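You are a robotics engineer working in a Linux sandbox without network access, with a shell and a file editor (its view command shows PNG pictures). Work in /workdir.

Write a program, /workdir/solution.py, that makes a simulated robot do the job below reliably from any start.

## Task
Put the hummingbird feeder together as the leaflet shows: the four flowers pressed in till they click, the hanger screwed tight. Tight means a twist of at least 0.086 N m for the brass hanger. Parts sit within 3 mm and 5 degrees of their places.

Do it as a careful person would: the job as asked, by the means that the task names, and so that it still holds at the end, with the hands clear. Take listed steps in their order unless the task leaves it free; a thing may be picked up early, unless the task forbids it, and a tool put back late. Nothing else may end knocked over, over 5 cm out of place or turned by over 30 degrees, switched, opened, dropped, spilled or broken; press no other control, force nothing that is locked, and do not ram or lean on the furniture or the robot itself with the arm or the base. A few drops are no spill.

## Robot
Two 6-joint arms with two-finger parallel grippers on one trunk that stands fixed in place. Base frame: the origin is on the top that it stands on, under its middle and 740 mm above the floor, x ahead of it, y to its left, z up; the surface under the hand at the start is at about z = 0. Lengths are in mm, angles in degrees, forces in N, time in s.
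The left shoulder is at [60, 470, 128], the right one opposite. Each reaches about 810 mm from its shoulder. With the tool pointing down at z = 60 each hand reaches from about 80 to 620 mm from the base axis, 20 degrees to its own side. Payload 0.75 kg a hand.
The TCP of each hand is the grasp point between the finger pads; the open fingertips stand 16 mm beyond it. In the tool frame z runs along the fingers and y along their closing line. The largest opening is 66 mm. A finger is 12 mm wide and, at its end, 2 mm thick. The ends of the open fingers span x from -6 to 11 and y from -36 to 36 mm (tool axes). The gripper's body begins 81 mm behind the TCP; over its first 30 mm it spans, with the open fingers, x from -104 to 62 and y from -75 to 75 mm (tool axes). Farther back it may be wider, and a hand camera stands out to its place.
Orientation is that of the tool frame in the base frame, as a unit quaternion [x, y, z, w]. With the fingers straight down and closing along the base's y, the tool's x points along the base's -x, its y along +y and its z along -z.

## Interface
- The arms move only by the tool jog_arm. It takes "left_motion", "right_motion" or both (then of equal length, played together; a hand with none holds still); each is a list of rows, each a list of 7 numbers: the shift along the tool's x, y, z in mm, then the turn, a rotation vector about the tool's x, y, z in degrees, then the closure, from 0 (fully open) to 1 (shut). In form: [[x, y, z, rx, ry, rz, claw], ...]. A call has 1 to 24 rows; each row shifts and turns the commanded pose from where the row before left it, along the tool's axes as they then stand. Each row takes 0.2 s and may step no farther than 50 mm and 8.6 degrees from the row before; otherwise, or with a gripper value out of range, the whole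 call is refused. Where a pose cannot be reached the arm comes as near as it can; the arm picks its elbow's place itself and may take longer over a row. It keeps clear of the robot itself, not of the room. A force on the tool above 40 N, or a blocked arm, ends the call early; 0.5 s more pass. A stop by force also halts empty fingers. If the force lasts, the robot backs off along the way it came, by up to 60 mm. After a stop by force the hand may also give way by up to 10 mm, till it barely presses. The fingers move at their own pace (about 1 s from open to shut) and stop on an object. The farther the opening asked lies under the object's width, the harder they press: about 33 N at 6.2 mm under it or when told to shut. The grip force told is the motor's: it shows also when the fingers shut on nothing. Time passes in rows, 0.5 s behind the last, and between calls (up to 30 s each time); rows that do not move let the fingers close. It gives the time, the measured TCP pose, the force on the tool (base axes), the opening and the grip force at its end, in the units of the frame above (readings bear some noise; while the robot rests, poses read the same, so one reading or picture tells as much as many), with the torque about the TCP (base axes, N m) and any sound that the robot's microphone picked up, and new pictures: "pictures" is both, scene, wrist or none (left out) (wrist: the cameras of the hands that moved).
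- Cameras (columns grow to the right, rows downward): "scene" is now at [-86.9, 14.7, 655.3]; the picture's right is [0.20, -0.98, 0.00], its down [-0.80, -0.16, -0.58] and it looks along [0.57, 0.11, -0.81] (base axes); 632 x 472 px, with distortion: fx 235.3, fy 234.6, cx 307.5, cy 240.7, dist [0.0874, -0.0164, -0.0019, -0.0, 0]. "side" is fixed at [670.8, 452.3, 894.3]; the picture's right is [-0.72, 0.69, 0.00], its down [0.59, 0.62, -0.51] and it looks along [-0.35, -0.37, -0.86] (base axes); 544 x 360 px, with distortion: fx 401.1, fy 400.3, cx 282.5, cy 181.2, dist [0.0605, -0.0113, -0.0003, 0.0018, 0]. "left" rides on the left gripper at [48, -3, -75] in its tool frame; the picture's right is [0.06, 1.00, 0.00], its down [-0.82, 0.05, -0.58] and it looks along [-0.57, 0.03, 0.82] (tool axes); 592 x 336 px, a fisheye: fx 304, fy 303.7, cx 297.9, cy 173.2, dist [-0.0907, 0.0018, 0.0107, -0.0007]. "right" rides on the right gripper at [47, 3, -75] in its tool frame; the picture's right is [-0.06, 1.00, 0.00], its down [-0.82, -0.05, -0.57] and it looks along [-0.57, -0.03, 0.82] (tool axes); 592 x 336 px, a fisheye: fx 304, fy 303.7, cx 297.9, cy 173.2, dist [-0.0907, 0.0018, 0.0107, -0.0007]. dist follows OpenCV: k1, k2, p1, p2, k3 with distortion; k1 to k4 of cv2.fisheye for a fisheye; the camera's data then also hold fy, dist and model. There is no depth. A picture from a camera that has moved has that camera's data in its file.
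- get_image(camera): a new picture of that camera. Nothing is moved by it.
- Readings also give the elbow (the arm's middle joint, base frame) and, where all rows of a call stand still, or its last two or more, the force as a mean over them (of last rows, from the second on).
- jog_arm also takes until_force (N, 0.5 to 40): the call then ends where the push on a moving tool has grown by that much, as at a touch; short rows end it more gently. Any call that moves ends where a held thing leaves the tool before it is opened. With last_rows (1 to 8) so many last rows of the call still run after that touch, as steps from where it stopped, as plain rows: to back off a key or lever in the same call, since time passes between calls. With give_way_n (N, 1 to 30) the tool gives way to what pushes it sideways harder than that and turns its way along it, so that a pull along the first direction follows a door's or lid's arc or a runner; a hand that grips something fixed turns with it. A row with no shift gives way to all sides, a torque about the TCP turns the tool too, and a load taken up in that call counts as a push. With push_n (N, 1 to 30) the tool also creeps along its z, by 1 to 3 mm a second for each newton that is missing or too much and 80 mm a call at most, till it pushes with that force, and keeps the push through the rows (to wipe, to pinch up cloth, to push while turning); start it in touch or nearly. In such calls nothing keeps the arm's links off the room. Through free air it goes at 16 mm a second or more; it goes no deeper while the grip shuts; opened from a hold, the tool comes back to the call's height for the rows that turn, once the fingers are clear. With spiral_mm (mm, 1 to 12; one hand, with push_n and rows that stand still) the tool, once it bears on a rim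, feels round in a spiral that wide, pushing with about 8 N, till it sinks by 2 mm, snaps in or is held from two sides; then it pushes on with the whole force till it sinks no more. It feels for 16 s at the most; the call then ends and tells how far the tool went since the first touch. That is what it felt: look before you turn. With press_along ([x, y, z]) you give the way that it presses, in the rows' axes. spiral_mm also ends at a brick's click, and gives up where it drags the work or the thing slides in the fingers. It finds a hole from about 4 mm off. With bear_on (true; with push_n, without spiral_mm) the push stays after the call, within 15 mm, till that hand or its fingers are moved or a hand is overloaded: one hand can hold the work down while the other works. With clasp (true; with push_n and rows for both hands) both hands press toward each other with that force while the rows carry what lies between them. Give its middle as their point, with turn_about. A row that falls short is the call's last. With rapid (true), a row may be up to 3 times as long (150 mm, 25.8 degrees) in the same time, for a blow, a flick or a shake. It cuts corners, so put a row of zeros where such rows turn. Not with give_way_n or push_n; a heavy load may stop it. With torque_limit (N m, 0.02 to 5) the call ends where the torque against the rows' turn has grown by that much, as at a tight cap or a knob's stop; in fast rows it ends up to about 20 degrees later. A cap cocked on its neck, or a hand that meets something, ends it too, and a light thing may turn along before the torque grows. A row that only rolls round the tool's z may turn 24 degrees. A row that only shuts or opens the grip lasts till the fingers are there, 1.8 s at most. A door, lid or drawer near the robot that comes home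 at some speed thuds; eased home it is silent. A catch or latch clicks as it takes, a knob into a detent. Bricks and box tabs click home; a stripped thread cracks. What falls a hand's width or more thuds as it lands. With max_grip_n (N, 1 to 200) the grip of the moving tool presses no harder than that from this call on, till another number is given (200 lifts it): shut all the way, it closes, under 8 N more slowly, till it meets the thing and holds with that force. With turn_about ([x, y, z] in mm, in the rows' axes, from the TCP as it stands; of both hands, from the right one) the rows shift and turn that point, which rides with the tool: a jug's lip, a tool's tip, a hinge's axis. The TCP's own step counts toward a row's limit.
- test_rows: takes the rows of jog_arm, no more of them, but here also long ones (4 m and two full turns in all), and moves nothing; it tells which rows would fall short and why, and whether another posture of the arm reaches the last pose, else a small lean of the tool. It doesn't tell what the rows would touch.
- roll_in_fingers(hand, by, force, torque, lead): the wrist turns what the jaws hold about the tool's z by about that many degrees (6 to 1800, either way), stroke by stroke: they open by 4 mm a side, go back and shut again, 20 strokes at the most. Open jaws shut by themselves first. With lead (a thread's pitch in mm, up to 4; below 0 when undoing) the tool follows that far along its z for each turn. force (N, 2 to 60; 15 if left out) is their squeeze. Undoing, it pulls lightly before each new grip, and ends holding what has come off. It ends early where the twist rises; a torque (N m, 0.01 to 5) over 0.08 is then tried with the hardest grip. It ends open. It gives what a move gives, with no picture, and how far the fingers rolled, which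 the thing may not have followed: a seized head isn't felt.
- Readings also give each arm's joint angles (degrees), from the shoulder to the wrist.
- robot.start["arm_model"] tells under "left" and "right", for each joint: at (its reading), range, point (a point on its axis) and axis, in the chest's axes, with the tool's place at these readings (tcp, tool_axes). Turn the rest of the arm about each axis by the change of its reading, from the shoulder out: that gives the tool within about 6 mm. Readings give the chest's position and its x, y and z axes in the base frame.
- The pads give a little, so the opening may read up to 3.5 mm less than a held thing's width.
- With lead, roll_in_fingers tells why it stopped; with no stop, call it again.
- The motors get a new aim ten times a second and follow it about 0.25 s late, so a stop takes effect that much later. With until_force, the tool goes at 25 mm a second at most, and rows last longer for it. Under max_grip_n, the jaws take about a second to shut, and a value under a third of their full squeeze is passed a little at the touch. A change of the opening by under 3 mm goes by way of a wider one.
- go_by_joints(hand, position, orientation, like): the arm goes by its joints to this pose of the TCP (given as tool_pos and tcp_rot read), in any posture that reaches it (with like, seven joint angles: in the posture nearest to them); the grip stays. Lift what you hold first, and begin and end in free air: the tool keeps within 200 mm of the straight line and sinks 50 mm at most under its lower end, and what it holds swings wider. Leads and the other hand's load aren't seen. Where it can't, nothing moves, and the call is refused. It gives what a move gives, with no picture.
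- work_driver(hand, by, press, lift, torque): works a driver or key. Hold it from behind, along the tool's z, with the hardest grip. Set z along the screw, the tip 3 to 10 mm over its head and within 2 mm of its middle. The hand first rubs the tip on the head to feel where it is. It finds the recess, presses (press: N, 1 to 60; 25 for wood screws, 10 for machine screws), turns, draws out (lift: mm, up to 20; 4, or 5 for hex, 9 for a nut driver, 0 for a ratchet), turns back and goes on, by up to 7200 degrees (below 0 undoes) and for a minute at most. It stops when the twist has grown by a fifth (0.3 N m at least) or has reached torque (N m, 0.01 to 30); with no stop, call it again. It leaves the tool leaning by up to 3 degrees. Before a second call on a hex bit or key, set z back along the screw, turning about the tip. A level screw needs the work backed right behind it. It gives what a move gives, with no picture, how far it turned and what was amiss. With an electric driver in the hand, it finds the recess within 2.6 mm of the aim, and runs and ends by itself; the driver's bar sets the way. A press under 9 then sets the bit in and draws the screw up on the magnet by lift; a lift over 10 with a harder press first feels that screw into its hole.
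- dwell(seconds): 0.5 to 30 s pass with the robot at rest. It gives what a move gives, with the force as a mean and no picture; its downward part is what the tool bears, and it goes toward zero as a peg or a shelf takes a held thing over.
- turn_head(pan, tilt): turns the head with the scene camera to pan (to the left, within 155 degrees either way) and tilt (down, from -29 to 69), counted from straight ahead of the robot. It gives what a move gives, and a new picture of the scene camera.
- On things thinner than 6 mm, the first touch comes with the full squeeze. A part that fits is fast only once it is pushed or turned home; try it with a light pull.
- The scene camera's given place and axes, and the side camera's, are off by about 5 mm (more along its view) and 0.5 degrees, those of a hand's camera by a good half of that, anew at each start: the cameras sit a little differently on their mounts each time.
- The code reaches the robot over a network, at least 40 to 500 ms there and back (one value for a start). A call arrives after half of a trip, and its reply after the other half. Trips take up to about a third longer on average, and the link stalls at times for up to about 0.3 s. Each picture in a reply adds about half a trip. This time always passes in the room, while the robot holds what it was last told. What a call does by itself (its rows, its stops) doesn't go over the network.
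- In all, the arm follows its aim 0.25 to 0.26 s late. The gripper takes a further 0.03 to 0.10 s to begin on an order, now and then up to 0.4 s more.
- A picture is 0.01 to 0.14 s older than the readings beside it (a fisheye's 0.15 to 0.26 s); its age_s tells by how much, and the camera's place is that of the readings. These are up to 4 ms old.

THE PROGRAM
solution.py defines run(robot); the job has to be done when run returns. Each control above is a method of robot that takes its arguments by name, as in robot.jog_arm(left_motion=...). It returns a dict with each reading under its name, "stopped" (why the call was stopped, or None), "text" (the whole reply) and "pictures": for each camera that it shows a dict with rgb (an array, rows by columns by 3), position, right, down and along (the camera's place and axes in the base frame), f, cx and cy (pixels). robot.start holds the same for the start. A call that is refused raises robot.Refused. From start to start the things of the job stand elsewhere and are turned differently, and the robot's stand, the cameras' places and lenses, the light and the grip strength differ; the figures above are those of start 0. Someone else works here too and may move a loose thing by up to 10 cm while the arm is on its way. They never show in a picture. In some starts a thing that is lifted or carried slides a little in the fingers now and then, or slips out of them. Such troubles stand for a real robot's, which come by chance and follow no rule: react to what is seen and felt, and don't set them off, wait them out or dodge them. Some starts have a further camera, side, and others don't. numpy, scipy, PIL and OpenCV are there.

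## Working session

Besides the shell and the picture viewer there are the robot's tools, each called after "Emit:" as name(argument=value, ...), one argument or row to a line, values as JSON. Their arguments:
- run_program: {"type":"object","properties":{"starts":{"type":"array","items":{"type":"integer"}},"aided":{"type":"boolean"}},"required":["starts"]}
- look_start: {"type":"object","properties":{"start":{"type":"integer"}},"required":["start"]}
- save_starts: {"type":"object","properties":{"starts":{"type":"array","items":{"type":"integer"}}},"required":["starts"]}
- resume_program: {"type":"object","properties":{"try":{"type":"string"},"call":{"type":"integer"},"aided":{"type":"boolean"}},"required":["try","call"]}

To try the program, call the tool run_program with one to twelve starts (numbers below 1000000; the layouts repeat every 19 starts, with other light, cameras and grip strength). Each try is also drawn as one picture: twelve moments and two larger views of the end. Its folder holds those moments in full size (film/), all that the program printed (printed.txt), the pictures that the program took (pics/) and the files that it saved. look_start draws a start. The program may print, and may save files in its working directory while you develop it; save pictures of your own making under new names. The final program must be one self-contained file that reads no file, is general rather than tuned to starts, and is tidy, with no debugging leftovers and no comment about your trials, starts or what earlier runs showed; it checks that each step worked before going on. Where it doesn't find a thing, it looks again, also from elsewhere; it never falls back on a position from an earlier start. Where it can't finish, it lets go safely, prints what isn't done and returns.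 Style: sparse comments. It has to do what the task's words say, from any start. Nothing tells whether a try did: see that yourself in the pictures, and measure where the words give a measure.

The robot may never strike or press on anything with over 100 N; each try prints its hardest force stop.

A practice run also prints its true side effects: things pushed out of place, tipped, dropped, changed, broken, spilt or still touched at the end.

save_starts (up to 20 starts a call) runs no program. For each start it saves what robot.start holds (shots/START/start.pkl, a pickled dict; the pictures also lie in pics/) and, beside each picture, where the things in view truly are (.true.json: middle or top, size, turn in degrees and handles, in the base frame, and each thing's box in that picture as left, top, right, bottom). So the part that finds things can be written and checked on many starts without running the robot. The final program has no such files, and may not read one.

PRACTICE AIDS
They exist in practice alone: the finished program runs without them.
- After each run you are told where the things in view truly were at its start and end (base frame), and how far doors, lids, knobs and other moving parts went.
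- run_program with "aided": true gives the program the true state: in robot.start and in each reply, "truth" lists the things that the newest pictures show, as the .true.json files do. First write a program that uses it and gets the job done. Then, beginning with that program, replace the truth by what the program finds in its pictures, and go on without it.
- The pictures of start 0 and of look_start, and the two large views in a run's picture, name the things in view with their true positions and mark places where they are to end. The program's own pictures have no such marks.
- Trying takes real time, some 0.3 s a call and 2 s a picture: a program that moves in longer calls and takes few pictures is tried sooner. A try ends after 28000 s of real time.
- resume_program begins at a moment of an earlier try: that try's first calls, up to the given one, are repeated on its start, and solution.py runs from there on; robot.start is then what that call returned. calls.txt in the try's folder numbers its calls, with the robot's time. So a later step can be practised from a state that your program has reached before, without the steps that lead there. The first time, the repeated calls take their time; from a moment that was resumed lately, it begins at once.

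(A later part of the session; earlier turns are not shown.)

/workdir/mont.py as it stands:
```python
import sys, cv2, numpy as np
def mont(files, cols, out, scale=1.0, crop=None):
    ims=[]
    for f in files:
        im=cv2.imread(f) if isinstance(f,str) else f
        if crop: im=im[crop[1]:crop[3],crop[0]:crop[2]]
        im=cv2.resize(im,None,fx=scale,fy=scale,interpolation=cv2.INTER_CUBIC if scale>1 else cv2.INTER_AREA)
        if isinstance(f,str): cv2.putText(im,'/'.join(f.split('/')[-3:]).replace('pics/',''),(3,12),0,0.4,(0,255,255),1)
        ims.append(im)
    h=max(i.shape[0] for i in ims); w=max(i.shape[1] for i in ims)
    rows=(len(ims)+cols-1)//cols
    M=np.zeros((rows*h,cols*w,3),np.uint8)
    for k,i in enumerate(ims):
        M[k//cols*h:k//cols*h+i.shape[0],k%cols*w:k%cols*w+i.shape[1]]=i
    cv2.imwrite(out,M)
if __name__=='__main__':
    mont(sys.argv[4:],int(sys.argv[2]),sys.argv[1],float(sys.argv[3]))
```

View /workdir/v/a.png

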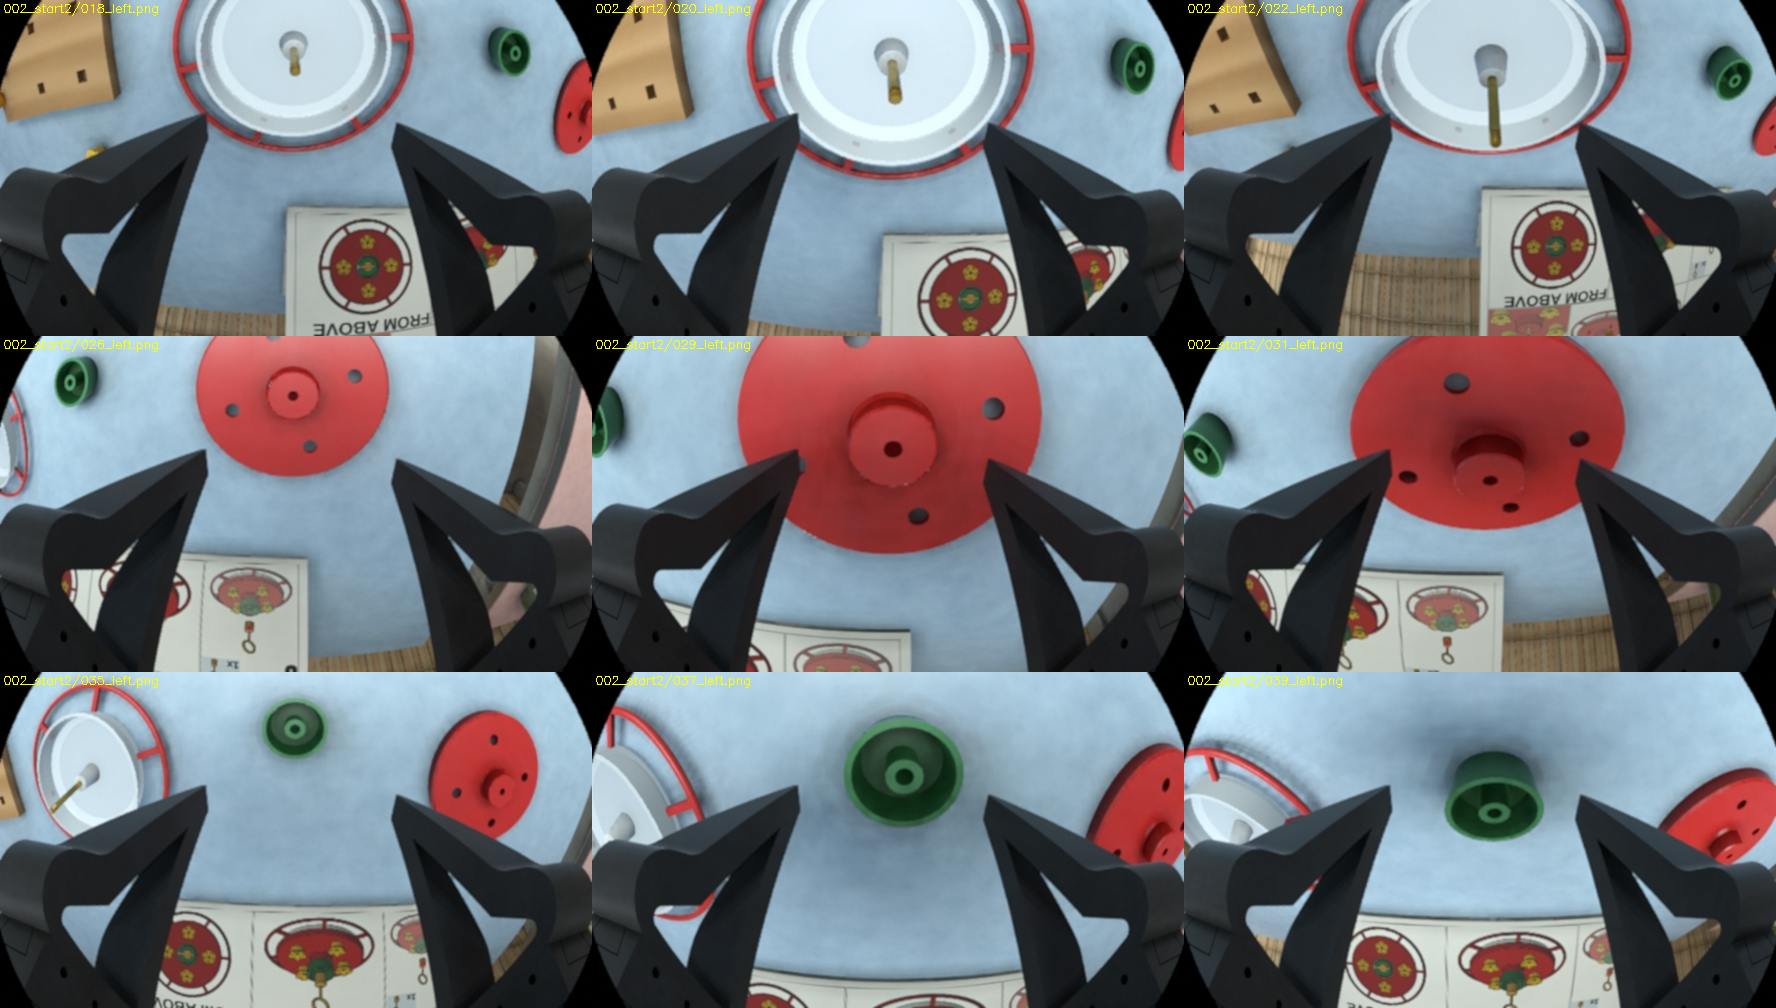

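View /workdir/v/b.png

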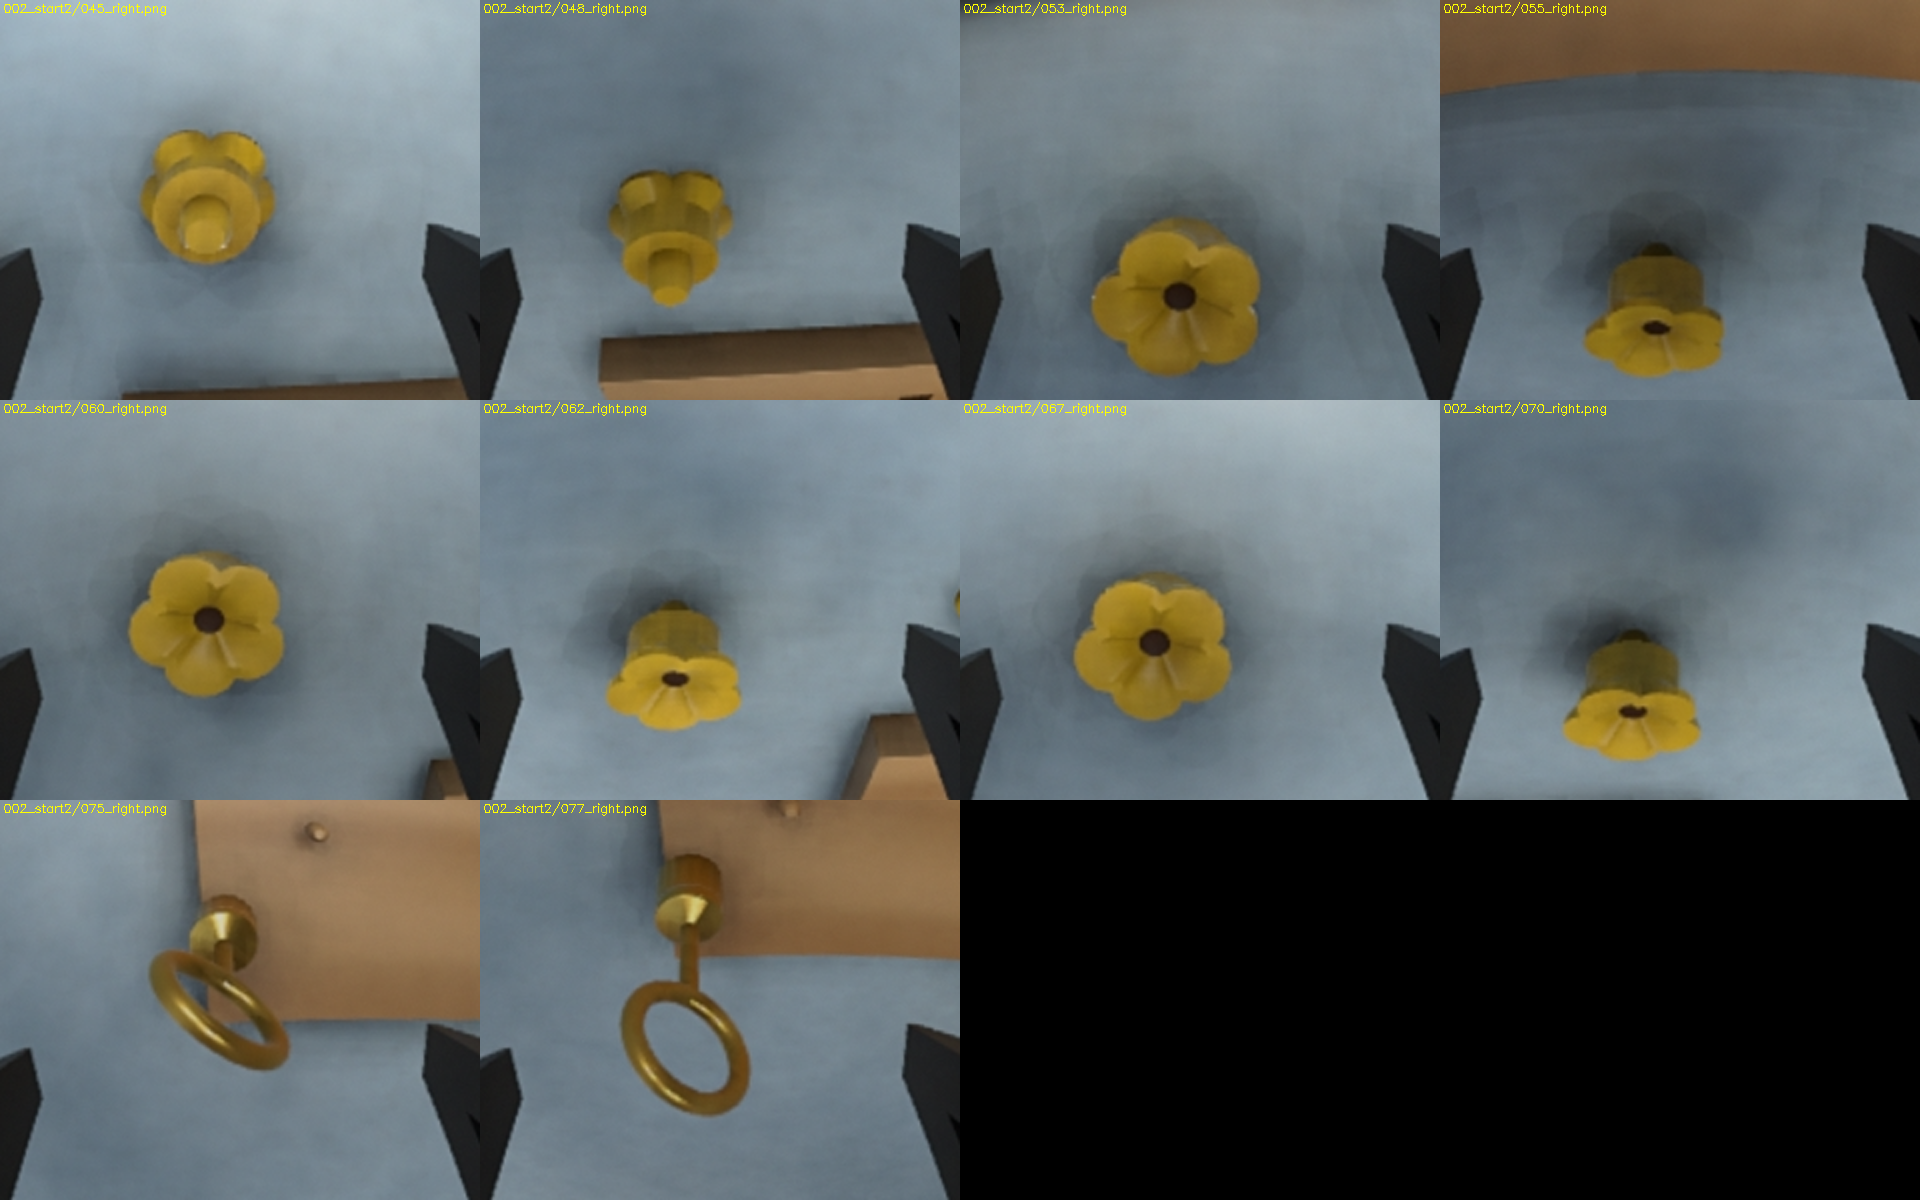

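```bash
cd /workdir; mkdir -p exp; cat > exp/base0.py <<'E'
import numpy as np, pickle, time
from scipy.spatial.transform import Rotation as Rot

def pose(r, h):
    return np.array(r[h+'_tool_pos'], float), Rot.from_quat(r[h+'_tcp_rot']).as_matrix()

def down(yaw=0, pitch=0, roll=0):
    return Rot.from_euler('z', yaw, degrees=True).as_matrix() @ Rot.from_euler('y', -pitch, degrees=True).as_matrix() @ np.diag([-1., 1, -1]) @ Rot.from_euler('z', roll, degrees=True).as_matrix()

class B:
    def __init__(s, robot):
        s.robot = robot; s.r = robot.start
        s.cmd = {h: pose(s.r, h) for h in ('left', 'right')}
        s.claw = {'left': 0, 'right': 0}
        s.log = []; s.pics = []
    def rec(s, h, tag=''):
        s.log.append(dict(h=h, tag=tag, cmd=s.cmd[h], r={k: v for k, v in s.r.items() if k not in ('pictures',)}))
    def go(s, h, p, R):
        s.r = s.robot.go_by_joints(hand=h, position=[float(x) for x in p], orientation=[float(x) for x in Rot.from_matrix(R).as_quat()])
        s.cmd[h] = (np.array(p, float), R); s.rec(h, 'go')
    def pic(s, h, tag=''):
        r = s.robot.get_image(camera=h)
        s.pics.append(dict(h=h, tag=tag, pic=r['pictures'][h], truth=r.get('truth'), r={k: v for k, v in s.r.items() if k not in ('pictures',)}))
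    def save(s):
        pickle.dump(dict(log=s.log, pics=s.pics, model=s.robot.start['arm_model'], start={k: v for k, v in s.robot.start.items()}), open('log.pkl', 'wb'))
    def move(s, h, p, R, step=35, tag='', still=0, **k):
        p0, R0 = s.cmd[h]
        p = np.array(p, float)
        rv = Rot.from_matrix(R0.T @ R).as_rotvec()
        n = int(max(1, np.ceil(np.linalg.norm(p-p0)/step), np.ceil(np.degrees(np.linalg.norm(rv))/8)))
        rows = []
        for i in range(n):
            Ri = R0 @ Rot.from_rotvec(rv*i/n).as_matrix()
            rows.append([*(Ri.T @ (p-p0)/n), *np.degrees(rv/n), s.claw[h]])
        rows += [[0]*6+[s.claw[h]]]*still
        rows = [[float(x) for x in r] for r in rows]
        while rows:
            s.r = s.robot.jog_arm(**{h+'_motion': rows[:24]}, **k)
            rows = rows[24:]
        s.cmd[h] = (p, R)
        s.rec(h, tag)
        return s.r
E
cat exp/base0.py > solution.py; cat >> solution.py <<'E'

def run(robot):
    b = B(robot); t0 = time.time()
    rng = np.random.default_rng(0)
    b.go('left', [300, 350, 250], down())
    h = 'right'
    for c in ([380, -50, 160], [250, -280, 160]):
        c = np.array(c, float)
        b.go(h, c, down())
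        for i in range(3):
            b.r = robot.dwell(seconds=1.5); b.rec(h, 'dwell')
        for ax in range(3):
            p = c.copy()
            for d in [2]*6 + [-2]*12 + [2]*6:
                p[ax] += d
                b.move(h, p, down(), tag='ax%d' % ax, still=2)
        for i in range(40):
            b.move(h, c + rng.normal(size=3)*8, Rot.from_rotvec(rng.normal(size=3)*0.03).as_matrix() @ down(), tag='rnd', still=2*(i % 2))
    print(b.r['text'], time.time()-t0)
    b.save()
E
```

```text
(no output)
```

Emit:
run_program(
  starts=[2,5],
  aided=true,
)

```text
start 2: the program ran to its end; ended at 322 s after 233 calls; force stops 0; side effects: none; picture: runs/003_start2/film.png
truly, at the start (base frame, mm): feeder basin middle [402.0, 85.0, 39.0], turned -21.0 degrees; feeder cover middle [413.0, 483.0, 14.0], turned 17.0 degrees; ant guard cup middle [376.0, 285.0, 11.0], turned -107.0 degrees; brass hanger middle [400.0, -278.0, 58.0], turned 50.0 degrees; feeder flower middle [248.0, -258.0, 12.0], turned -168.0 degrees; feeder flower middle [496.0, -118.0, 12.0], turned 142.0 degrees; feeder flower middle [253.0, -342.0, 12.0], turned 149.0 degrees; feeder flower middle [211.0, -93.0, 12.0], turned 151.0 degrees; drying board middle [370.0, -180.0, 14.0], turned -90.0 degrees; feeder leaflet middle [675.0, 286.0, 133.0], turned -93.0 degrees
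truly, at the end (base frame, mm): feeder basin middle [402.0, 85.0, 39.0], turned -21.0 degrees; feeder cover middle [413.0, 483.0, 14.0], turned 17.0 degrees; ant guard cup middle [376.0, 285.0, 11.0], turned -107.0 degrees; brass hanger middle [400.0, -278.0, 58.0], turned 50.0 degrees; feeder flower middle [248.0, -258.0, 12.0], turned -168.0 degrees; feeder flower middle [496.0, -118.0, 12.0], turned 142.0 degrees; feeder flower middle [253.0, -342.0, 12.0], turned 149.0 degrees; feeder flower middle [211.0, -93.0, 12.0], turned 151.0 degrees; drying board middle [370.0, -180.0, 14.0], turned -90.0 degrees; feeder leaflet middle [675.0, 286.0, 133.0], turned -93.0 degrees
clock: 321.4
left_tool_pos: [298.8, 350.3, 245.3]
left_tcp_rot: [0.001, 1.0, 0.002, -0.008]
left_wrist_force: [0.3, -0.9, 0.5]
left_mean force: [-0.11, -0.12, 0.08]
left_torque: [0.04, -0.02, 0.02]
left_grip_width: 66.1
left_gripper_force: 0.1
left_joint angles: [26.5, -16.7, 0.0, 104.3, 0.2, 93.4, 26.4]
left_elbow: [33.1, 483.2, 431.0]
right_tool_pos: [248.0, -273.9, 148.2]
right_tcp_rot: [-0.006, 0.999, -0.014, 0.044]
right_wrist_force: [1.0, -1.3, -3.0]
right_mean force: [0.81, -0.3, -2.93]
right_torque: [-0.03, 0.08, 0.05]
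right_grip_width: 66.1
right_gripper_force: 0.1
right_joint angles: [49.8, -15.6, 0.0, 122.3, -5.1, 71.4, 50.7]
right_elbow: [46.1, -489.5, 429.9]
right joints allow a turn about the tool's z of: [120.0, -220.0]
chest position: [-0.0, 0.1, 127.8]
chest axes: [[1.0, 0.0, 0.0], [0.0, 1.0, 0.0], [0.0, 0.0, 1.0]]
head pan, tilt: [12.5, 57.4] 299.4463174343109

start 5: the program ran to its end; ended at 266 s after 233 calls; force stops 0; side effects: none; picture: runs/003_start5/film.png
truly, at the start (base frame, mm): feeder basin middle [372.0, 87.0, 39.0], turned 138.0 degrees; feeder cover middle [456.0, 388.0, 14.0], turned -61.0 degrees; ant guard cup middle [256.0, 344.0, 11.0], turned 160.0 degrees; brass hanger middle [382.0, -141.0, 58.0], turned 88.0 degrees; feeder flower middle [460.0, -356.0, 12.0], turned -163.0 degrees; feeder flower middle [238.0, -177.0, 12.0], turned 126.0 degrees; feeder flower middle [503.0, -161.0, 12.0], turned 90.0 degrees; feeder flower middle [499.0, -267.0, 12.0], turned -137.0 degrees; drying board middle [352.0, -197.0, 14.0], turned -95.0 degrees; feeder leaflet middle [692.0, 228.0, 133.0], turned -94.0 degrees
truly, at the end (base frame, mm): feeder basin middle [372.0, 87.0, 39.0], turned 138.0 degrees; feeder cover middle [456.0, 388.0, 14.0], turned -61.0 degrees; ant guard cup middle [256.0, 344.0, 11.0], turned 160.0 degrees; brass hanger middle [382.0, -141.0, 58.0], turned 88.0 degrees; feeder flower middle [460.0, -356.0, 12.0], turned -163.0 degrees; feeder flower middle [238.0, -177.0, 12.0], turned 126.0 degrees; feeder flower middle [503.0, -161.0, 12.0], turned 90.0 degrees; feeder flower middle [499.0, -267.0, 12.0], turned -137.0 degrees; drying board middle [352.0, -197.0, 14.0], turned -95.0 degrees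; feeder leaflet middle [692.0, 228.0, 133.0], turned -94.0 degrees
clock: 266.2
left_tool_pos: [299.2, 350.2, 245.5]
left_tcp_rot: [0.002, 1.0, 0.003, -0.007]
left_wrist_force: [0.1, 0.1, 0.3]
left_mean force: [0.01, 0.06, 0.01]
left_torque: [-0.03, 0.0, -0.02]
left_grip_width: 66.0
left_gripper_force: 0.1
left_joint angles: [26.6, -16.7, 0.0, 104.3, 0.1, 93.3, 26.4]
left_elbow: [34.5, 483.5, 429.9]
right_tool_pos: [248.8, -272.7, 147.8]
right_tcp_rot: [-0.006, 0.999, -0.015, 0.046]
right_wrist_force: [0.9, 0.1, -2.3]
right_mean force: [1.02, -0.18, -2.32]
right_torque: [-0.06, 0.08, 0.06]
right_grip_width: 66.1
right_gripper_force: 0.0
right_joint angles: [50.0, -15.4, 0.0, 122.2, -5.4, 71.2, 50.9]
right_elbow: [45.1, -489.8, 432.3]
right joints allow a turn about the tool's z of: [120.0, -220.0]
chest position: [-0.0, -0.1, 127.8]
chest axes: [[1.0, 0.0, 0.0], [0.0, 1.0, 0.0], [0.0, 0.0, 1.0]]
head pan, tilt: [10.6, 49.0] 248.64078450202942
```

Emit:
save_starts(
  starts=[19,21,23,24,29,32,35,37,40,1000,54321,999999],
)

```text
shots/19: start.pkl, pics/000_scene.true.json, pics/000_right.true.json, pics/000_left.true.json, pics/000_side.true.json
shots/21: start.pkl, pics/000_scene.true.json, pics/000_right.true.json, pics/000_left.true.json, pics/000_side.true.json
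shots/23: start.pkl, pics/000_scene.true.json, pics/000_right.true.json, pics/000_left.true.json, pics/000_side.true.json
shots/24: start.pkl, pics/000_scene.true.json, pics/000_right.true.json, pics/000_left.true.json, pics/000_side.true.json
shots/29: start.pkl, pics/000_scene.true.json, pics/000_right.true.json, pics/000_left.true.json, pics/000_side.true.json
shots/32: start.pkl, pics/000_scene.true.json, pics/000_right.true.json, pics/000_left.true.json, pics/000_side.true.json
shots/35: start.pkl, pics/000_scene.true.json, pics/000_right.true.json, pics/000_left.true.json, pics/000_side.true.json
shots/37: start.pkl, pics/000_scene.true.json, pics/000_right.true.json, pics/000_left.true.json, pics/000_side.true.json
shots/40: start.pkl, pics/000_scene.true.json, pics/000_right.true.json, pics/000_left.true.json, pics/000_side.true.json
shots/1000: start.pkl, pics/000_scene.true.json, pics/000_right.true.json, pics/000_left.true.json, pics/000_side.true.json
shots/54321: start.pkl, pics/000_scene.true.json, pics/000_right.true.json, pics/000_left.true.json, pics/000_side.true.json
shots/999999: start.pkl, pics/000_scene.true.json, pics/000_right.true.json, pics/000_left.true.json, pics/000_side.true.json
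```

```bash
cd /workdir; ls runs/003_start2; python3 - <<'E'
import pickle, json, glob
for i in [19, 21, 23, 24, 29, 32, 35, 37, 40, 1000, 54321, 999999]:
    s=pickle.load(open(f'shots/{i}/start.pkl','rb'))
    th={}
    for f in glob.glob(f'shots/{i}/pics/*.true.json'):
        for t in json.load(open(f))['things']:
            th[(t['name'],tuple(t['centre']))]=t
    print(i,i%19,list(s['pictures']),[(t['name'],t['centre'],t['tilt']) for t in th.values() if t['tilt'] or 'basin' in t['name']], s['pictures']['left']['f'], s['pictures']['left']['rgb'].shape,s['pictures']['left']['cx'],s['pictures']['scene']['f'])
E
cat > kin.py <<'E'
import numpy as np
from scipy.spatial.transform import Rotation as Rot
def rot(v): return Rot.from_rotvec(v).as_matrix()
J6=[0,1,3,4,5,6]
class Kin:
    def __init__(s,m,chest):
        s.at=np.radians(np.array(m['at'])[J6]); s.P=np.array(m['point'])[J6]+chest; s.A=np.array(m['axis'])[J6]; s.A/=np.linalg.norm(s.A,axis=1)[:,None]
        s.p=np.array(m['tcp'])+chest; u,_,v=np.linalg.svd(np.array(m['tool_axes']).T); s.R=u@v
    def fk(s,q):
        R=np.eye(3); t=np.zeros(3); ax=[];pt=[]
        for a,c,d in zip(s.A,s.P,q-s.at):
            ax.append(R@a); pt.append(R@c+t)
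            Q=rot(a*d); t=t+R@(c-Q@c); R=R@Q
        p=R@s.p+t; ax=np.array(ax); pt=np.array(pt)
        return p,R@s.R,np.vstack([np.cross(ax,p-pt).T,ax.T])
    def ik(s,p,R,q):
        q=q.copy()
        for i in range(20):
            a,A,J=s.fk(q); e=np.r_[p-a,Rot.from_matrix(R@A.T).as_rotvec()]
            d=np.linalg.solve(J,e); q+=d*min(1,.3/(abs(d).max()+1e-12))
            if abs(d).max()<1e-7: break
        return q
E
cat > an1.py <<'E'
import pickle,sys,numpy as np,cv2
from kin import *
np.set_printoptions(precision=2,suppress=True,linewidth=200)
D=pickle.load(open(sys.argv[1]+'/log.pkl','rb'))
K=Kin(D['model']['right'],np.array([0,0,128.]))
for l in D['log'][1:80]:
    r=l['r']; q0=np.radians(np.array(r['right_joint angles'])[J6])
    p=np.array(r['right_tool_pos']); R=Rot.from_quat(r['right_tcp_rot']).as_matrix()
    q=K.ik(p,R,q0); qc=K.ik(*l['cmd'],q0)
    J=K.fk(q)[2].copy(); J[:3]/=1000
    tau=J.T@np.r_[r.get('right_mean force',r['right_wrist_force']),r['right_torque']]
    if l['tag']!='ax1': print(l['tag'],l['cmd'][0],p-l['cmd'][0],np.degrees(qc-q),tau)
E
python3 an1.py runs/003_start2
```

```text
calls.txt
film
film.png
log.pkl
pics
printed.txt
solution.py
19 0 ['scene', 'right', 'left', 'side'] [('feeder basin', [440.0, 10.0, 39.0], 0)] 304.0 (336, 592, 3) 297.9 262.6
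21 2 ['scene', 'right', 'left', 'side'] [('feeder basin', [402.0, 85.0, 39.0], 0), ('feeder flower', [248.0, -258.0, 12.0], 180)] 304.0 (336, 592, 3) 297.9 312.4
23 4 ['scene', 'right', 'left', 'side'] [('feeder basin', [379.0, 40.0, 39.0], 0), ('brass hanger', [321.0, -431.0, 7.0], 96)] 304.0 (336, 592, 3) 297.9 278.6
24 5 ['scene', 'right', 'left', 'side'] [('feeder basin', [372.0, 87.0, 39.0], 0), ('feeder flower', [238.0, -177.0, 12.0], 180)] 304.0 (336, 592, 3) 297.9 263.2
29 10 ['scene', 'right', 'left', 'side'] [('feeder basin', [364.0, 141.0, 39.0], 0), ('feeder flower', [291.0, -66.0, 11.0], 75)] 304.0 (336, 592, 3) 297.9 288.9
32 13 ['scene', 'right', 'left', 'side'] [('feeder basin', [313.0, 139.0, 39.0], 0), ('feeder flower', [301.0, -316.0, 11.0], 74)] 304.0 (336, 592, 3) 297.9 306.0
35 16 ['scene', 'right', 'left', 'side'] [('feeder basin', [270.0, 27.0, 39.0], 0), ('brass hanger', [204.0, -259.0, 7.0], 96)] 304.0 (336, 592, 3) 297.9 251.8
37 18 ['scene', 'right', 'left', 'side'] [('feeder basin', [269.0, -67.0, 39.0], 0)] 304.0 (336, 592, 3) 297.9 279.5
40 2 ['scene', 'right', 'left', 'side'] [('feeder basin', [402.0, 85.0, 39.0], 0), ('feeder flower', [248.0, -258.0, 12.0], 180)] 304.0 (336, 592, 3) 297.9 282.3
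1000 12 ['scene', 'right', 'left', 'side'] [('feeder basin', [188.0, 85.0, 39.0], 0)] 304.0 (336, 592, 3) 297.9 277.4
54321 0 ['scene', 'right', 'left', 'side'] [('feeder basin', [440.0, 10.0, 39.0], 0)] 304.0 (336, 592, 3) 297.9 320.7
999999 10 ['scene', 'right', 'left', 'side'] [('feeder basin', [364.0, 141.0, 39.0], 0), ('feeder flower', [291.0, -66.0, 11.0], 75)] 304.0 (336, 592, 3) 297.9 227.3
go [380. -50. 160.] [ -0.4  -3.6 -10.6] [ 0.21 -0.35 -1.42 -0.03  0.3   0.21] [ 0.11  1.17  2.88  0.06  2.28 -0.08]
dwell [380. -50. 160.] [  0.2  -3.1 -10.5] [ 0.2  -0.52 -1.11  0.06  0.23  0.2 ] [-0.15  1.29  2.95 -0.03  2.3  -0.08]
dwell [380. -50. 160.] [  0.2  -2.9 -10.4] [ 0.19 -0.57 -1.    0.06  0.17  0.19] [-0.23  1.05  2.54 -0.02  2.01 -0.07]
dwell [380. -50. 160.] [  0.2  -2.6 -10.4] [ 0.17 -0.64 -0.87  0.06  0.11  0.17] [-0.13  0.87  2.19  0.03  1.75 -0.07]
ax0 [382. -50. 160.] [ -1.9  -2.7 -10.4] [-0.01 -0.21 -1.64  0.06  0.45 -0.  ] [ 0.09  1.11  2.84  0.07  2.28 -0.03]
ax0 [384. -50. 160.] [ -2.6  -1.2 -10.2] [-0.17 -0.44 -1.18  0.06  0.23 -0.16] [-0.05  1.32  2.96  0.02  2.31  0.02]
ax0 [386. -50. 160.] [ -3.8  -0.3 -10.3] [-0.33 -0.42 -1.24  0.06  0.26 -0.32] [0.2  1.29 2.99 0.13 2.37 0.06]
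ax0 [388. -50. 160.] [ -4.6  -0.4 -10. ] [-0.39 -0.23 -1.53  0.06  0.36 -0.5 ] [0.2  1.36 3.06 0.1  2.46 0.09]
ax0 [390. -50. 160.] [ -4.6  -0.5 -10.3] [-0.38 -0.17 -1.68  0.07  0.46 -0.49] [0.1  1.36 3.03 0.11 2.44 0.06]
ax0 [392. -50. 160.] [ -3.8  -0.4 -11.5] [-0.32 -0.3  -1.68  0.07  0.58 -0.43] [0.26 1.69 3.29 0.16 2.56 0.09]
ax0 [390. -50. 160.] [ -1.8  -0.5 -11.5] [-0.15 -0.71 -0.94  0.07  0.26 -0.25] [ 0.13 -0.17  0.25  0.07  0.41 -0.  ]
ax0 [388. -50. 160.] [  0.2  -0.8 -14.6] [ 0.05 -1.15 -0.75  0.05  0.34 -0.06] [-0.03 -1.06 -2.14  0.03 -1.62 -0.01]
ax0 [386. -50. 160.] [  1.5  -1.7 -18.2] [ 0.21 -1.57 -0.7   0.08  0.3   0.1 ] [-0.05 -0.99 -2.52  0.02 -2.12 -0.07]
ax0 [384. -50. 160.] [  3.2  -1.9 -19.1] [ 0.34 -1.95 -0.21  0.15  0.09  0.24] [-0.2  -0.98 -2.94 -0.08 -2.53 -0.1 ]
ax0 [382. -50. 160.] [  3.   -1.7 -20.1] [ 0.32 -2.11 -0.11  0.13  0.    0.22] [-0.16 -0.97 -3.12 -0.08 -2.7  -0.11]
ax0 [380. -50. 160.] [  3.2  -1.3 -19.9] [ 0.32 -2.26  0.18  0.12 -0.14  0.21] [-0.12 -0.72 -2.97 -0.04 -2.72 -0.11]
ax0 [378. -50. 160.] [  2.5  -1.4 -20. ] [ 0.24 -2.19  0.03  0.18 -0.15  0.14] [-0.27 -0.9  -3.13 -0.09 -2.72 -0.05]
ax0 [376. -50. 160.] [  2.7  -1.  -19.3] [ 0.26 -2.24  0.24  0.1  -0.22  0.15] [-0.2  -0.72 -3.06 -0.09 -2.71 -0.09]
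ax0 [374. -50. 160.] [  2.9  -0.6 -18.6] [ 0.26 -2.38  0.61  0.1  -0.46  0.15] [ 0.07 -0.7  -2.85  0.01 -2.57 -0.12]
ax0 [372. -50. 160.] [  2.1  -0.8 -19.3] [ 0.2  -2.17  0.09  0.09 -0.15  0.09] [-0.24 -0.61 -2.69 -0.08 -2.38 -0.09]
ax0 [370. -50. 160.] [  2.4  -0.6 -19.2] [ 0.22 -2.26  0.28  0.08 -0.24  0.11] [-0.17 -0.86 -3.13 -0.07 -2.66 -0.1 ]
ax0 [368. -50. 160.] [  2.   -1.4 -19.6] [ 0.24 -2.   -0.28  0.08  0.05  0.13] [-0.06 -0.92 -3.1  -0.01 -2.54 -0.08]
ax0 [370. -50. 160.] [ -0.1  -1.4 -19.4] [ 0.05 -1.63 -0.88  0.08  0.29 -0.06] [-0.12 -0.05 -1.42 -0.06 -1.4  -0.05]
ax0 [372. -50. 160.] [ -1.4  -1.2 -16.6] [-0.08 -1.31 -0.9   0.1   0.15 -0.19] [ 0.05  1.3   1.86  0.05  1.09 -0.  ]
ax0 [374. -50. 160.] [ -2.8  -0.3 -13.1] [-0.26 -0.89 -0.96  0.08  0.2  -0.37] [0.23 1.28 2.46 0.13 1.71 0.07]
ax0 [376. -50. 160.] [ -3.6  -0.1 -10.8] [-0.32 -0.56 -1.09  0.04  0.26 -0.43] [0.24 0.89 2.14 0.12 1.72 0.04]
ax0 [378. -50. 160.] [ -4.   -0.7 -10.8] [-0.38 -0.35 -1.46  0.2   0.39 -0.48] [0.34 1.38 2.97 0.17 2.2  0.08]
ax0 [380. -50. 160.] [ -3.2   0.1 -11. ] [-0.33 -0.76 -0.78  0.12  0.05 -0.43] [0.12 1.5  3.02 0.12 2.26 0.09]
ax2 [380. -50. 162.] [  0.6  -4.2 -11.3] [ 0.28 -0.38 -1.51  0.13  0.4   0.18] [-0.37  1.45  2.84 -0.15  2.06 -0.09]
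ax2 [380. -50. 164.] [  0.4  -4.5 -12.3] [ 0.29 -0.39 -1.68  0.11  0.42  0.19] [-0.2   1.36  2.78 -0.09  2.07 -0.1 ]
ax2 [380. -50. 166.] [  0.9  -3.7 -10.3] [ 0.24 -0.47 -1.16  0.22  0.21  0.15] [-0.33  1.    2.17 -0.16  1.72 -0.07]
ax2 [380. -50. 168.] [  0.   -3.5 -11.7] [ 0.21 -0.25 -1.81  0.06  0.67  0.1 ] [-0.16  0.81  1.92 -0.05  1.52 -0.09]
ax2 [380. -50. 170.] [ -0.1  -3.4 -10. ] [ 0.19 -0.29 -1.42  0.06  0.31  0.09] [-0.17  1.24  2.84 -0.09  2.25 -0.07]
ax2 [380. -50. 172.] [  0.3  -2.9 -10.2] [ 0.16 -0.39 -1.28  0.15  0.34  0.07] [-0.22  1.22  2.68 -0.05  2.13 -0.05]
ax2 [380. -50. 170.] [ 1.  -1.9 -8.2] [ 0.14 -0.52 -0.65  0.19  0.17  0.05] [-0.1  -1.11 -1.06 -0.05 -0.43 -0.03]
ax2 [380. -50. 168.] [ 1.4 -1.4 -7.3] [ 0.16 -0.49 -0.53  0.15  0.27  0.06] [-0.11 -1.31 -1.18 -0.08 -0.45 -0.05]
ax2 [380. -50. 166.] [ 1.4 -1.  -7.7] [ 0.11 -0.7  -0.24  0.22  0.09  0.02] [-0.09 -1.02 -1.18 -0.02 -0.6  -0.01]
ax2 [380. -50. 164.] [ 1.7 -0.5 -6. ] [ 0.12 -0.86  0.36  0.15 -0.26  0.03] [-0.02 -1.32 -0.93 -0.04 -0.15 -0.05]
ax2 [380. -50. 162.] [ 1.7 -0.6 -7.7] [ 0.13 -0.78 -0.09  0.15  0.12  0.03] [-0.24 -1.37 -1.33 -0.09 -0.54 -0.04]
ax2 [380. -50. 160.] [  0.8  -1.5 -11.2] [ 0.11 -0.94 -0.49  0.15  0.1   0.01] [-0.04 -1.17 -1.76 -0.02 -1.12 -0.09]
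ax2 [380. -50. 158.] [  1.3  -0.9 -10.1] [ 0.11 -1.05 -0.09  0.17 -0.03  0.01] [-0.2  -1.24 -1.66 -0.11 -0.97 -0.1 ]
ax2 [380. -50. 156.] [ 1.5 -0.2 -9.2] [ 0.1  -1.02  0.03  0.12  0.07 -0.01] [-0.05 -1.37 -1.48 -0.04 -0.71  0.  ]
ax2 [380. -50. 154.] [  1.2  -0.6 -10.7] [ 0.08 -1.12 -0.08  0.17  0.03 -0.02] [-0.22 -1.17 -1.76 -0.09 -1.1  -0.08]
ax2 [380. -50. 152.] [  0.8  -1.1 -12.6] [ 0.09 -1.08 -0.51  0.15  0.26 -0.02] [-0.03 -0.98 -1.75 -0.02 -1.21 -0.08]
ax2 [380. -50. 150.] [  0.4  -1.2 -13.8] [ 0.07 -1.16 -0.61  0.13  0.27 -0.04] [-0.06 -1.06 -2.15 -0.04 -1.53 -0.05]
ax2 [380. -50. 148.] [  0.4  -1.3 -13.7] [ 0.07 -1.15 -0.6   0.13  0.26  0.08] [-0.14 -1.03 -2.21 -0.03 -1.62 -0.06]
ax2 [380. -50. 150.] [  0.2  -1.3 -15.8] [ 0.05 -1.08 -1.12  0.13  0.71  0.06] [-0.13 -0.57 -1.48 -0.08 -1.23 -0.08]
ax2 [380. -50. 152.] [ -1.1  -3.2 -17.7] [ 0.04 -1.04 -1.56  0.2   0.46 -0.07] [ 0.01  0.98  0.88  0.02  0.27 -0.03]
ax2 [380. -50. 154.] [ -0.8  -2.5 -17.1] [ 0.01 -1.07 -1.39  0.22  0.47 -0.09] [ 0.01  1.38  1.99  0.05  1.18 -0.  ]
ax2 [380. -50. 156.] [ -0.9  -3.  -17.7] [ 0.04 -1.07 -1.52  0.2   0.44 -0.06] [ 0.15  1.56  2.01  0.04  1.12 -0.05]
ax2 [380. -50. 158.] [ -0.9  -2.9 -16.7] [ 0.06 -0.81 -1.78  0.15  0.69 -0.05] [-0.1   1.5   2.14 -0.05  1.26 -0.03]
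ax2 [380. -50. 160.] [ -0.6  -2.2 -14.5] [ 0.06 -0.95 -1.11  0.08  0.25 -0.05] [-0.04  1.58  2.61 -0.01  1.76 -0.04]
rnd [381.01 -51.06 165.12] [ -0.61  -1.94 -18.32] [ 0.09 -1.55 -0.78 -0.03 -0.08 -0.43] [0.35 1.36 0.95 0.19 0.22 0.09]
rnd [390.43 -42.42 154.37] [ -0.53  -3.68 -10.67] [ 0.19 -0.29 -1.56  0.    0.27  0.19] [-0.27  1.38  2.77 -0.03  2.3  -0.08]
rnd [361.4  -51.75 150.03] [  1.6   -0.65 -18.53] [ 0.13 -1.99 -0.12  0.14  0.11  0.42] [ 0.43 -0.6  -2.61  0.04 -2.2  -0.08]
```

```bash
cd /workdir; ls -l --time-style=full-iso runs/003_start*/{solution.py,printed.txt,film.png}
cat exp/base0.py > solution.py; cat >> solution.py <<'E'

def run(robot):
    b = B(robot)
    T = {}
    for t in robot.start['truth']:
        T.setdefault(t['name'], []).append(t)
    S = {'left': np.array([60, 470.]), 'right': np.array([60, -470.])}
    def az(h, c):
        d = np.array(c[:2]) - S[h]; return np.degrees(np.arctan2(d[1], d[0]))
    def view(h, c, yaw, pitch, dist, tag):
        R = down(yaw, pitch)
        al = R @ np.array([-0.45, 0, 0.89])
        p = np.array(c) - al*dist - R @ np.array([48, 0, -75.])
        b.move(h, p, R, still=2); b.pic(h, tag)
    b.move('right', [280, -280, 250], down())
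    for cl in (0.5, 1, 0.7, 0):
        b.claw['right'] = cl; b.move('right', *b.cmd['right'], still=4); b.pic('right', 'claw')
    h = 'left'
    for n, z, d in (('feeder basin', 40, 190), ('feeder cover', 14, 170), ('ant guard cup', 11, 135)):
        c = np.array(T[n][0]['centre']); a = az(h, c)
        b.move(h, [c[0], c[1], 170], down(a))
        for dy, pitch in ((0, 0), (60, 0), (-60, 0), (120, 0), (-120, 0), (0, -20), (30, 20), (0, 35)):
            view(h, c, a+dy, pitch, d, n)
        view(h, c+[0, 0, 10], a, 50, d+10, n)
        b.move(h, [c[0]-20, c[1], 170], down(a))
    b.move('left', [300, 350, 250], down())
    h = 'right'
    for t in T['feeder flower'] + T['brass hanger']:
        c = np.array(t['centre']); a = az(h, c); d = 125 if 'flower' in t['name'] else 150
        b.move(h, [c[0], c[1], 170], down(a))
        for dy, pitch in ((0, 0), (70, 0), (-70, 0), (0, 30)):
            view(h, c+[0, 0, 8], a+dy, pitch, d, t['name'])
        b.move(h, [c[0], c[1], 170], down(a))
    b.save()
E
```

```text
-rw-r--r-- 1 agent agent 1503085 1970-01-01 00:00:00.000000000 +0000 runs/003_start2/film.png
-rw-r--r-- 1 agent agent     891 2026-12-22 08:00:58.015900694 +0000 runs/003_start2/printed.txt
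-rw-r--r-- 1 agent agent    2859 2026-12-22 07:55:57.679583225 +0000 runs/003_start2/solution.py
-rw-r--r-- 1 agent agent 1526724 1970-01-01 00:00:00.000000000 +0000 runs/003_start5/film.png
-rw-r--r-- 1 agent agent     890 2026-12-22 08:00:07.739898574 +0000 runs/003_start5/printed.txt
-rw-r--r-- 1 agent agent    2859 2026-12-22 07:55:58.318920932 +0000 runs/003_start5/solution.py
```

Emit:
run_program(
  starts=[12,16],
  aided=true,
)

```text
start 12: the program ran to its end; ended at 209 s after 123 calls; force stops 0; side effects: none; picture: runs/005_start12/film.png
truly, at the start (base frame, mm): feeder basin middle [188.0, 85.0, 39.0], turned -94.0 degrees; feeder cover middle [296.0, 356.0, 14.0], turned 4.0 degrees; ant guard cup middle [158.0, 284.0, 11.0], turned -44.0 degrees; brass hanger middle [189.0, -114.0, 58.0], turned -100.0 degrees; feeder flower middle [305.0, -188.0, 12.0], turned 166.0 degrees; feeder flower middle [423.0, -194.0, 12.0], turned -106.0 degrees; feeder flower middle [356.0, 9.0, 12.0], turned 140.0 degrees; feeder flower middle [137.0, -300.0, 12.0], turned -11.0 degrees; feeder leaflet middle [532.0, 138.0, 133.0], turned -88.0 degrees; drying board middle [188.0, -184.0, 14.0], turned -92.0 degrees
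truly, at the end (base frame, mm): feeder basin middle [188.0, 85.0, 39.0], turned -94.0 degrees; feeder cover middle [296.0, 356.0, 14.0], turned 4.0 degrees; ant guard cup middle [158.0, 284.0, 11.0], turned -44.0 degrees; brass hanger middle [189.0, -114.0, 58.0], turned -100.0 degrees; feeder flower middle [305.0, -188.0, 12.0], turned 166.0 degrees; feeder flower middle [423.0, -194.0, 12.0], turned -106.0 degrees; feeder flower middle [356.0, 9.0, 12.0], turned 140.0 degrees; feeder flower middle [137.0, -300.0, 12.0], turned -11.0 degrees; drying board middle [188.0, -184.0, 14.0], turned -92.0 degrees; feeder leaflet middle [532.0, 138.0, 133.0], turned -88.0 degrees

start 16: the program ran to its end; ended at 236 s after 123 calls; force stops 0; side effects: none; picture: runs/005_start16/film.png
truly, at the start (base frame, mm): feeder basin middle [270.0, 27.0, 39.0], turned -166.0 degrees; feeder cover middle [366.0, 266.0, 14.0], turned 25.0 degrees; ant guard cup middle [195.0, 350.0, 11.0], turned -38.0 degrees; brass hanger middle [204.0, -259.0, 7.0], turned 124.0 degrees; feeder flower middle [521.0, -314.0, 12.0], turned -24.0 degrees; feeder flower middle [114.0, -92.0, 12.0], turned -85.0 degrees; feeder flower middle [504.0, -111.0, 12.0], turned -17.0 degrees; feeder flower middle [383.0, -393.0, 12.0], turned -28.0 degrees; drying board middle [320.0, -230.0, 14.0], turned -90.0 degrees; feeder leaflet middle [666.0, 159.0, 133.0], turned -91.0 degrees
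truly, at the end (base frame, mm): feeder basin middle [270.0, 27.0, 39.0], turned -166.0 degrees; feeder cover middle [366.0, 266.0, 14.0], turned 25.0 degrees; ant guard cup middle [195.0, 350.0, 11.0], turned -38.0 degrees; brass hanger middle [204.0, -259.0, 7.0], turned 124.0 degrees; feeder flower middle [521.0, -314.0, 12.0], turned -24.0 degrees; feeder flower middle [114.0, -92.0, 12.0], turned -85.0 degrees; feeder flower middle [504.0, -111.0, 12.0], turned -17.0 degrees; feeder flower middle [383.0, -393.0, 12.0], turned -28.0 degrees; drying board middle [320.0, -230.0, 14.0], turned -90.0 degrees
```

```bash
cd /workdir; python3 - <<'E'
import pickle,cv2
from mont import mont
D=pickle.load(open('runs/005_start12/log.pkl','rb'))
im=[p['pic']['rgb'][...,::-1].copy() for p in D['pics']]
print([(i,p['tag']) for i,p in enumerate(D['pics'])])
mont([im[i][40:336,100:500] for i in (11,12,20,21)]+[im[i][40:240,166:433].copy() for i in ()],2,'v/a.png',2.4)
mont([im[i] for i in (0,1,2,3)]+[im[30],im[29]],2,'v/b.png',1.4)
E
```

```text
[(0, 'claw'), (1, 'claw'), (2, 'claw'), (3, 'claw'), (4, 'feeder basin'), (5, 'feeder basin'), (6, 'feeder basin'), (7, 'feeder basin'), (8, 'feeder basin'), (9, 'feeder basin'), (10, 'feeder basin'), (11, 'feeder basin'), (12, 'feeder basin'), (13, 'feeder cover'), (14, 'feeder cover'), (15, 'feeder cover'), (16, 'feeder cover'), (17, 'feeder cover'), (18, 'feeder cover'), (19, 'feeder cover'), (20, 'feeder cover'), (21, 'feeder cover'), (22, 'ant guard cup'), (23, 'ant guard cup'), (24, 'ant guard cup'), (25, 'ant guard cup'), (26, 'ant guard cup'), (27, 'ant guard cup'), (28, 'ant guard cup'), (29, 'ant guard cup'), (30, 'ant guard cup'), (31, 'feeder flower'), (32, 'feeder flower'), (33, 'feeder flower'), (34, 'feeder flower'), (35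, 'feeder flower'), (36, 'feeder flower'), (37, 'feeder flower'), (38, 'feeder flower'), (39, 'feeder flower'), (40, 'feeder flower'), (41, 'feeder flower'), (42, 'feeder flower'), (43, 'feeder flower'), (44, 'feeder flower'), (45, 'feeder flower'), (46, 'feeder flower'), (47, 'brass hanger'), (48, 'brass hanger'), (49, 'brass hanger'), (50, 'brass hanger')]
```

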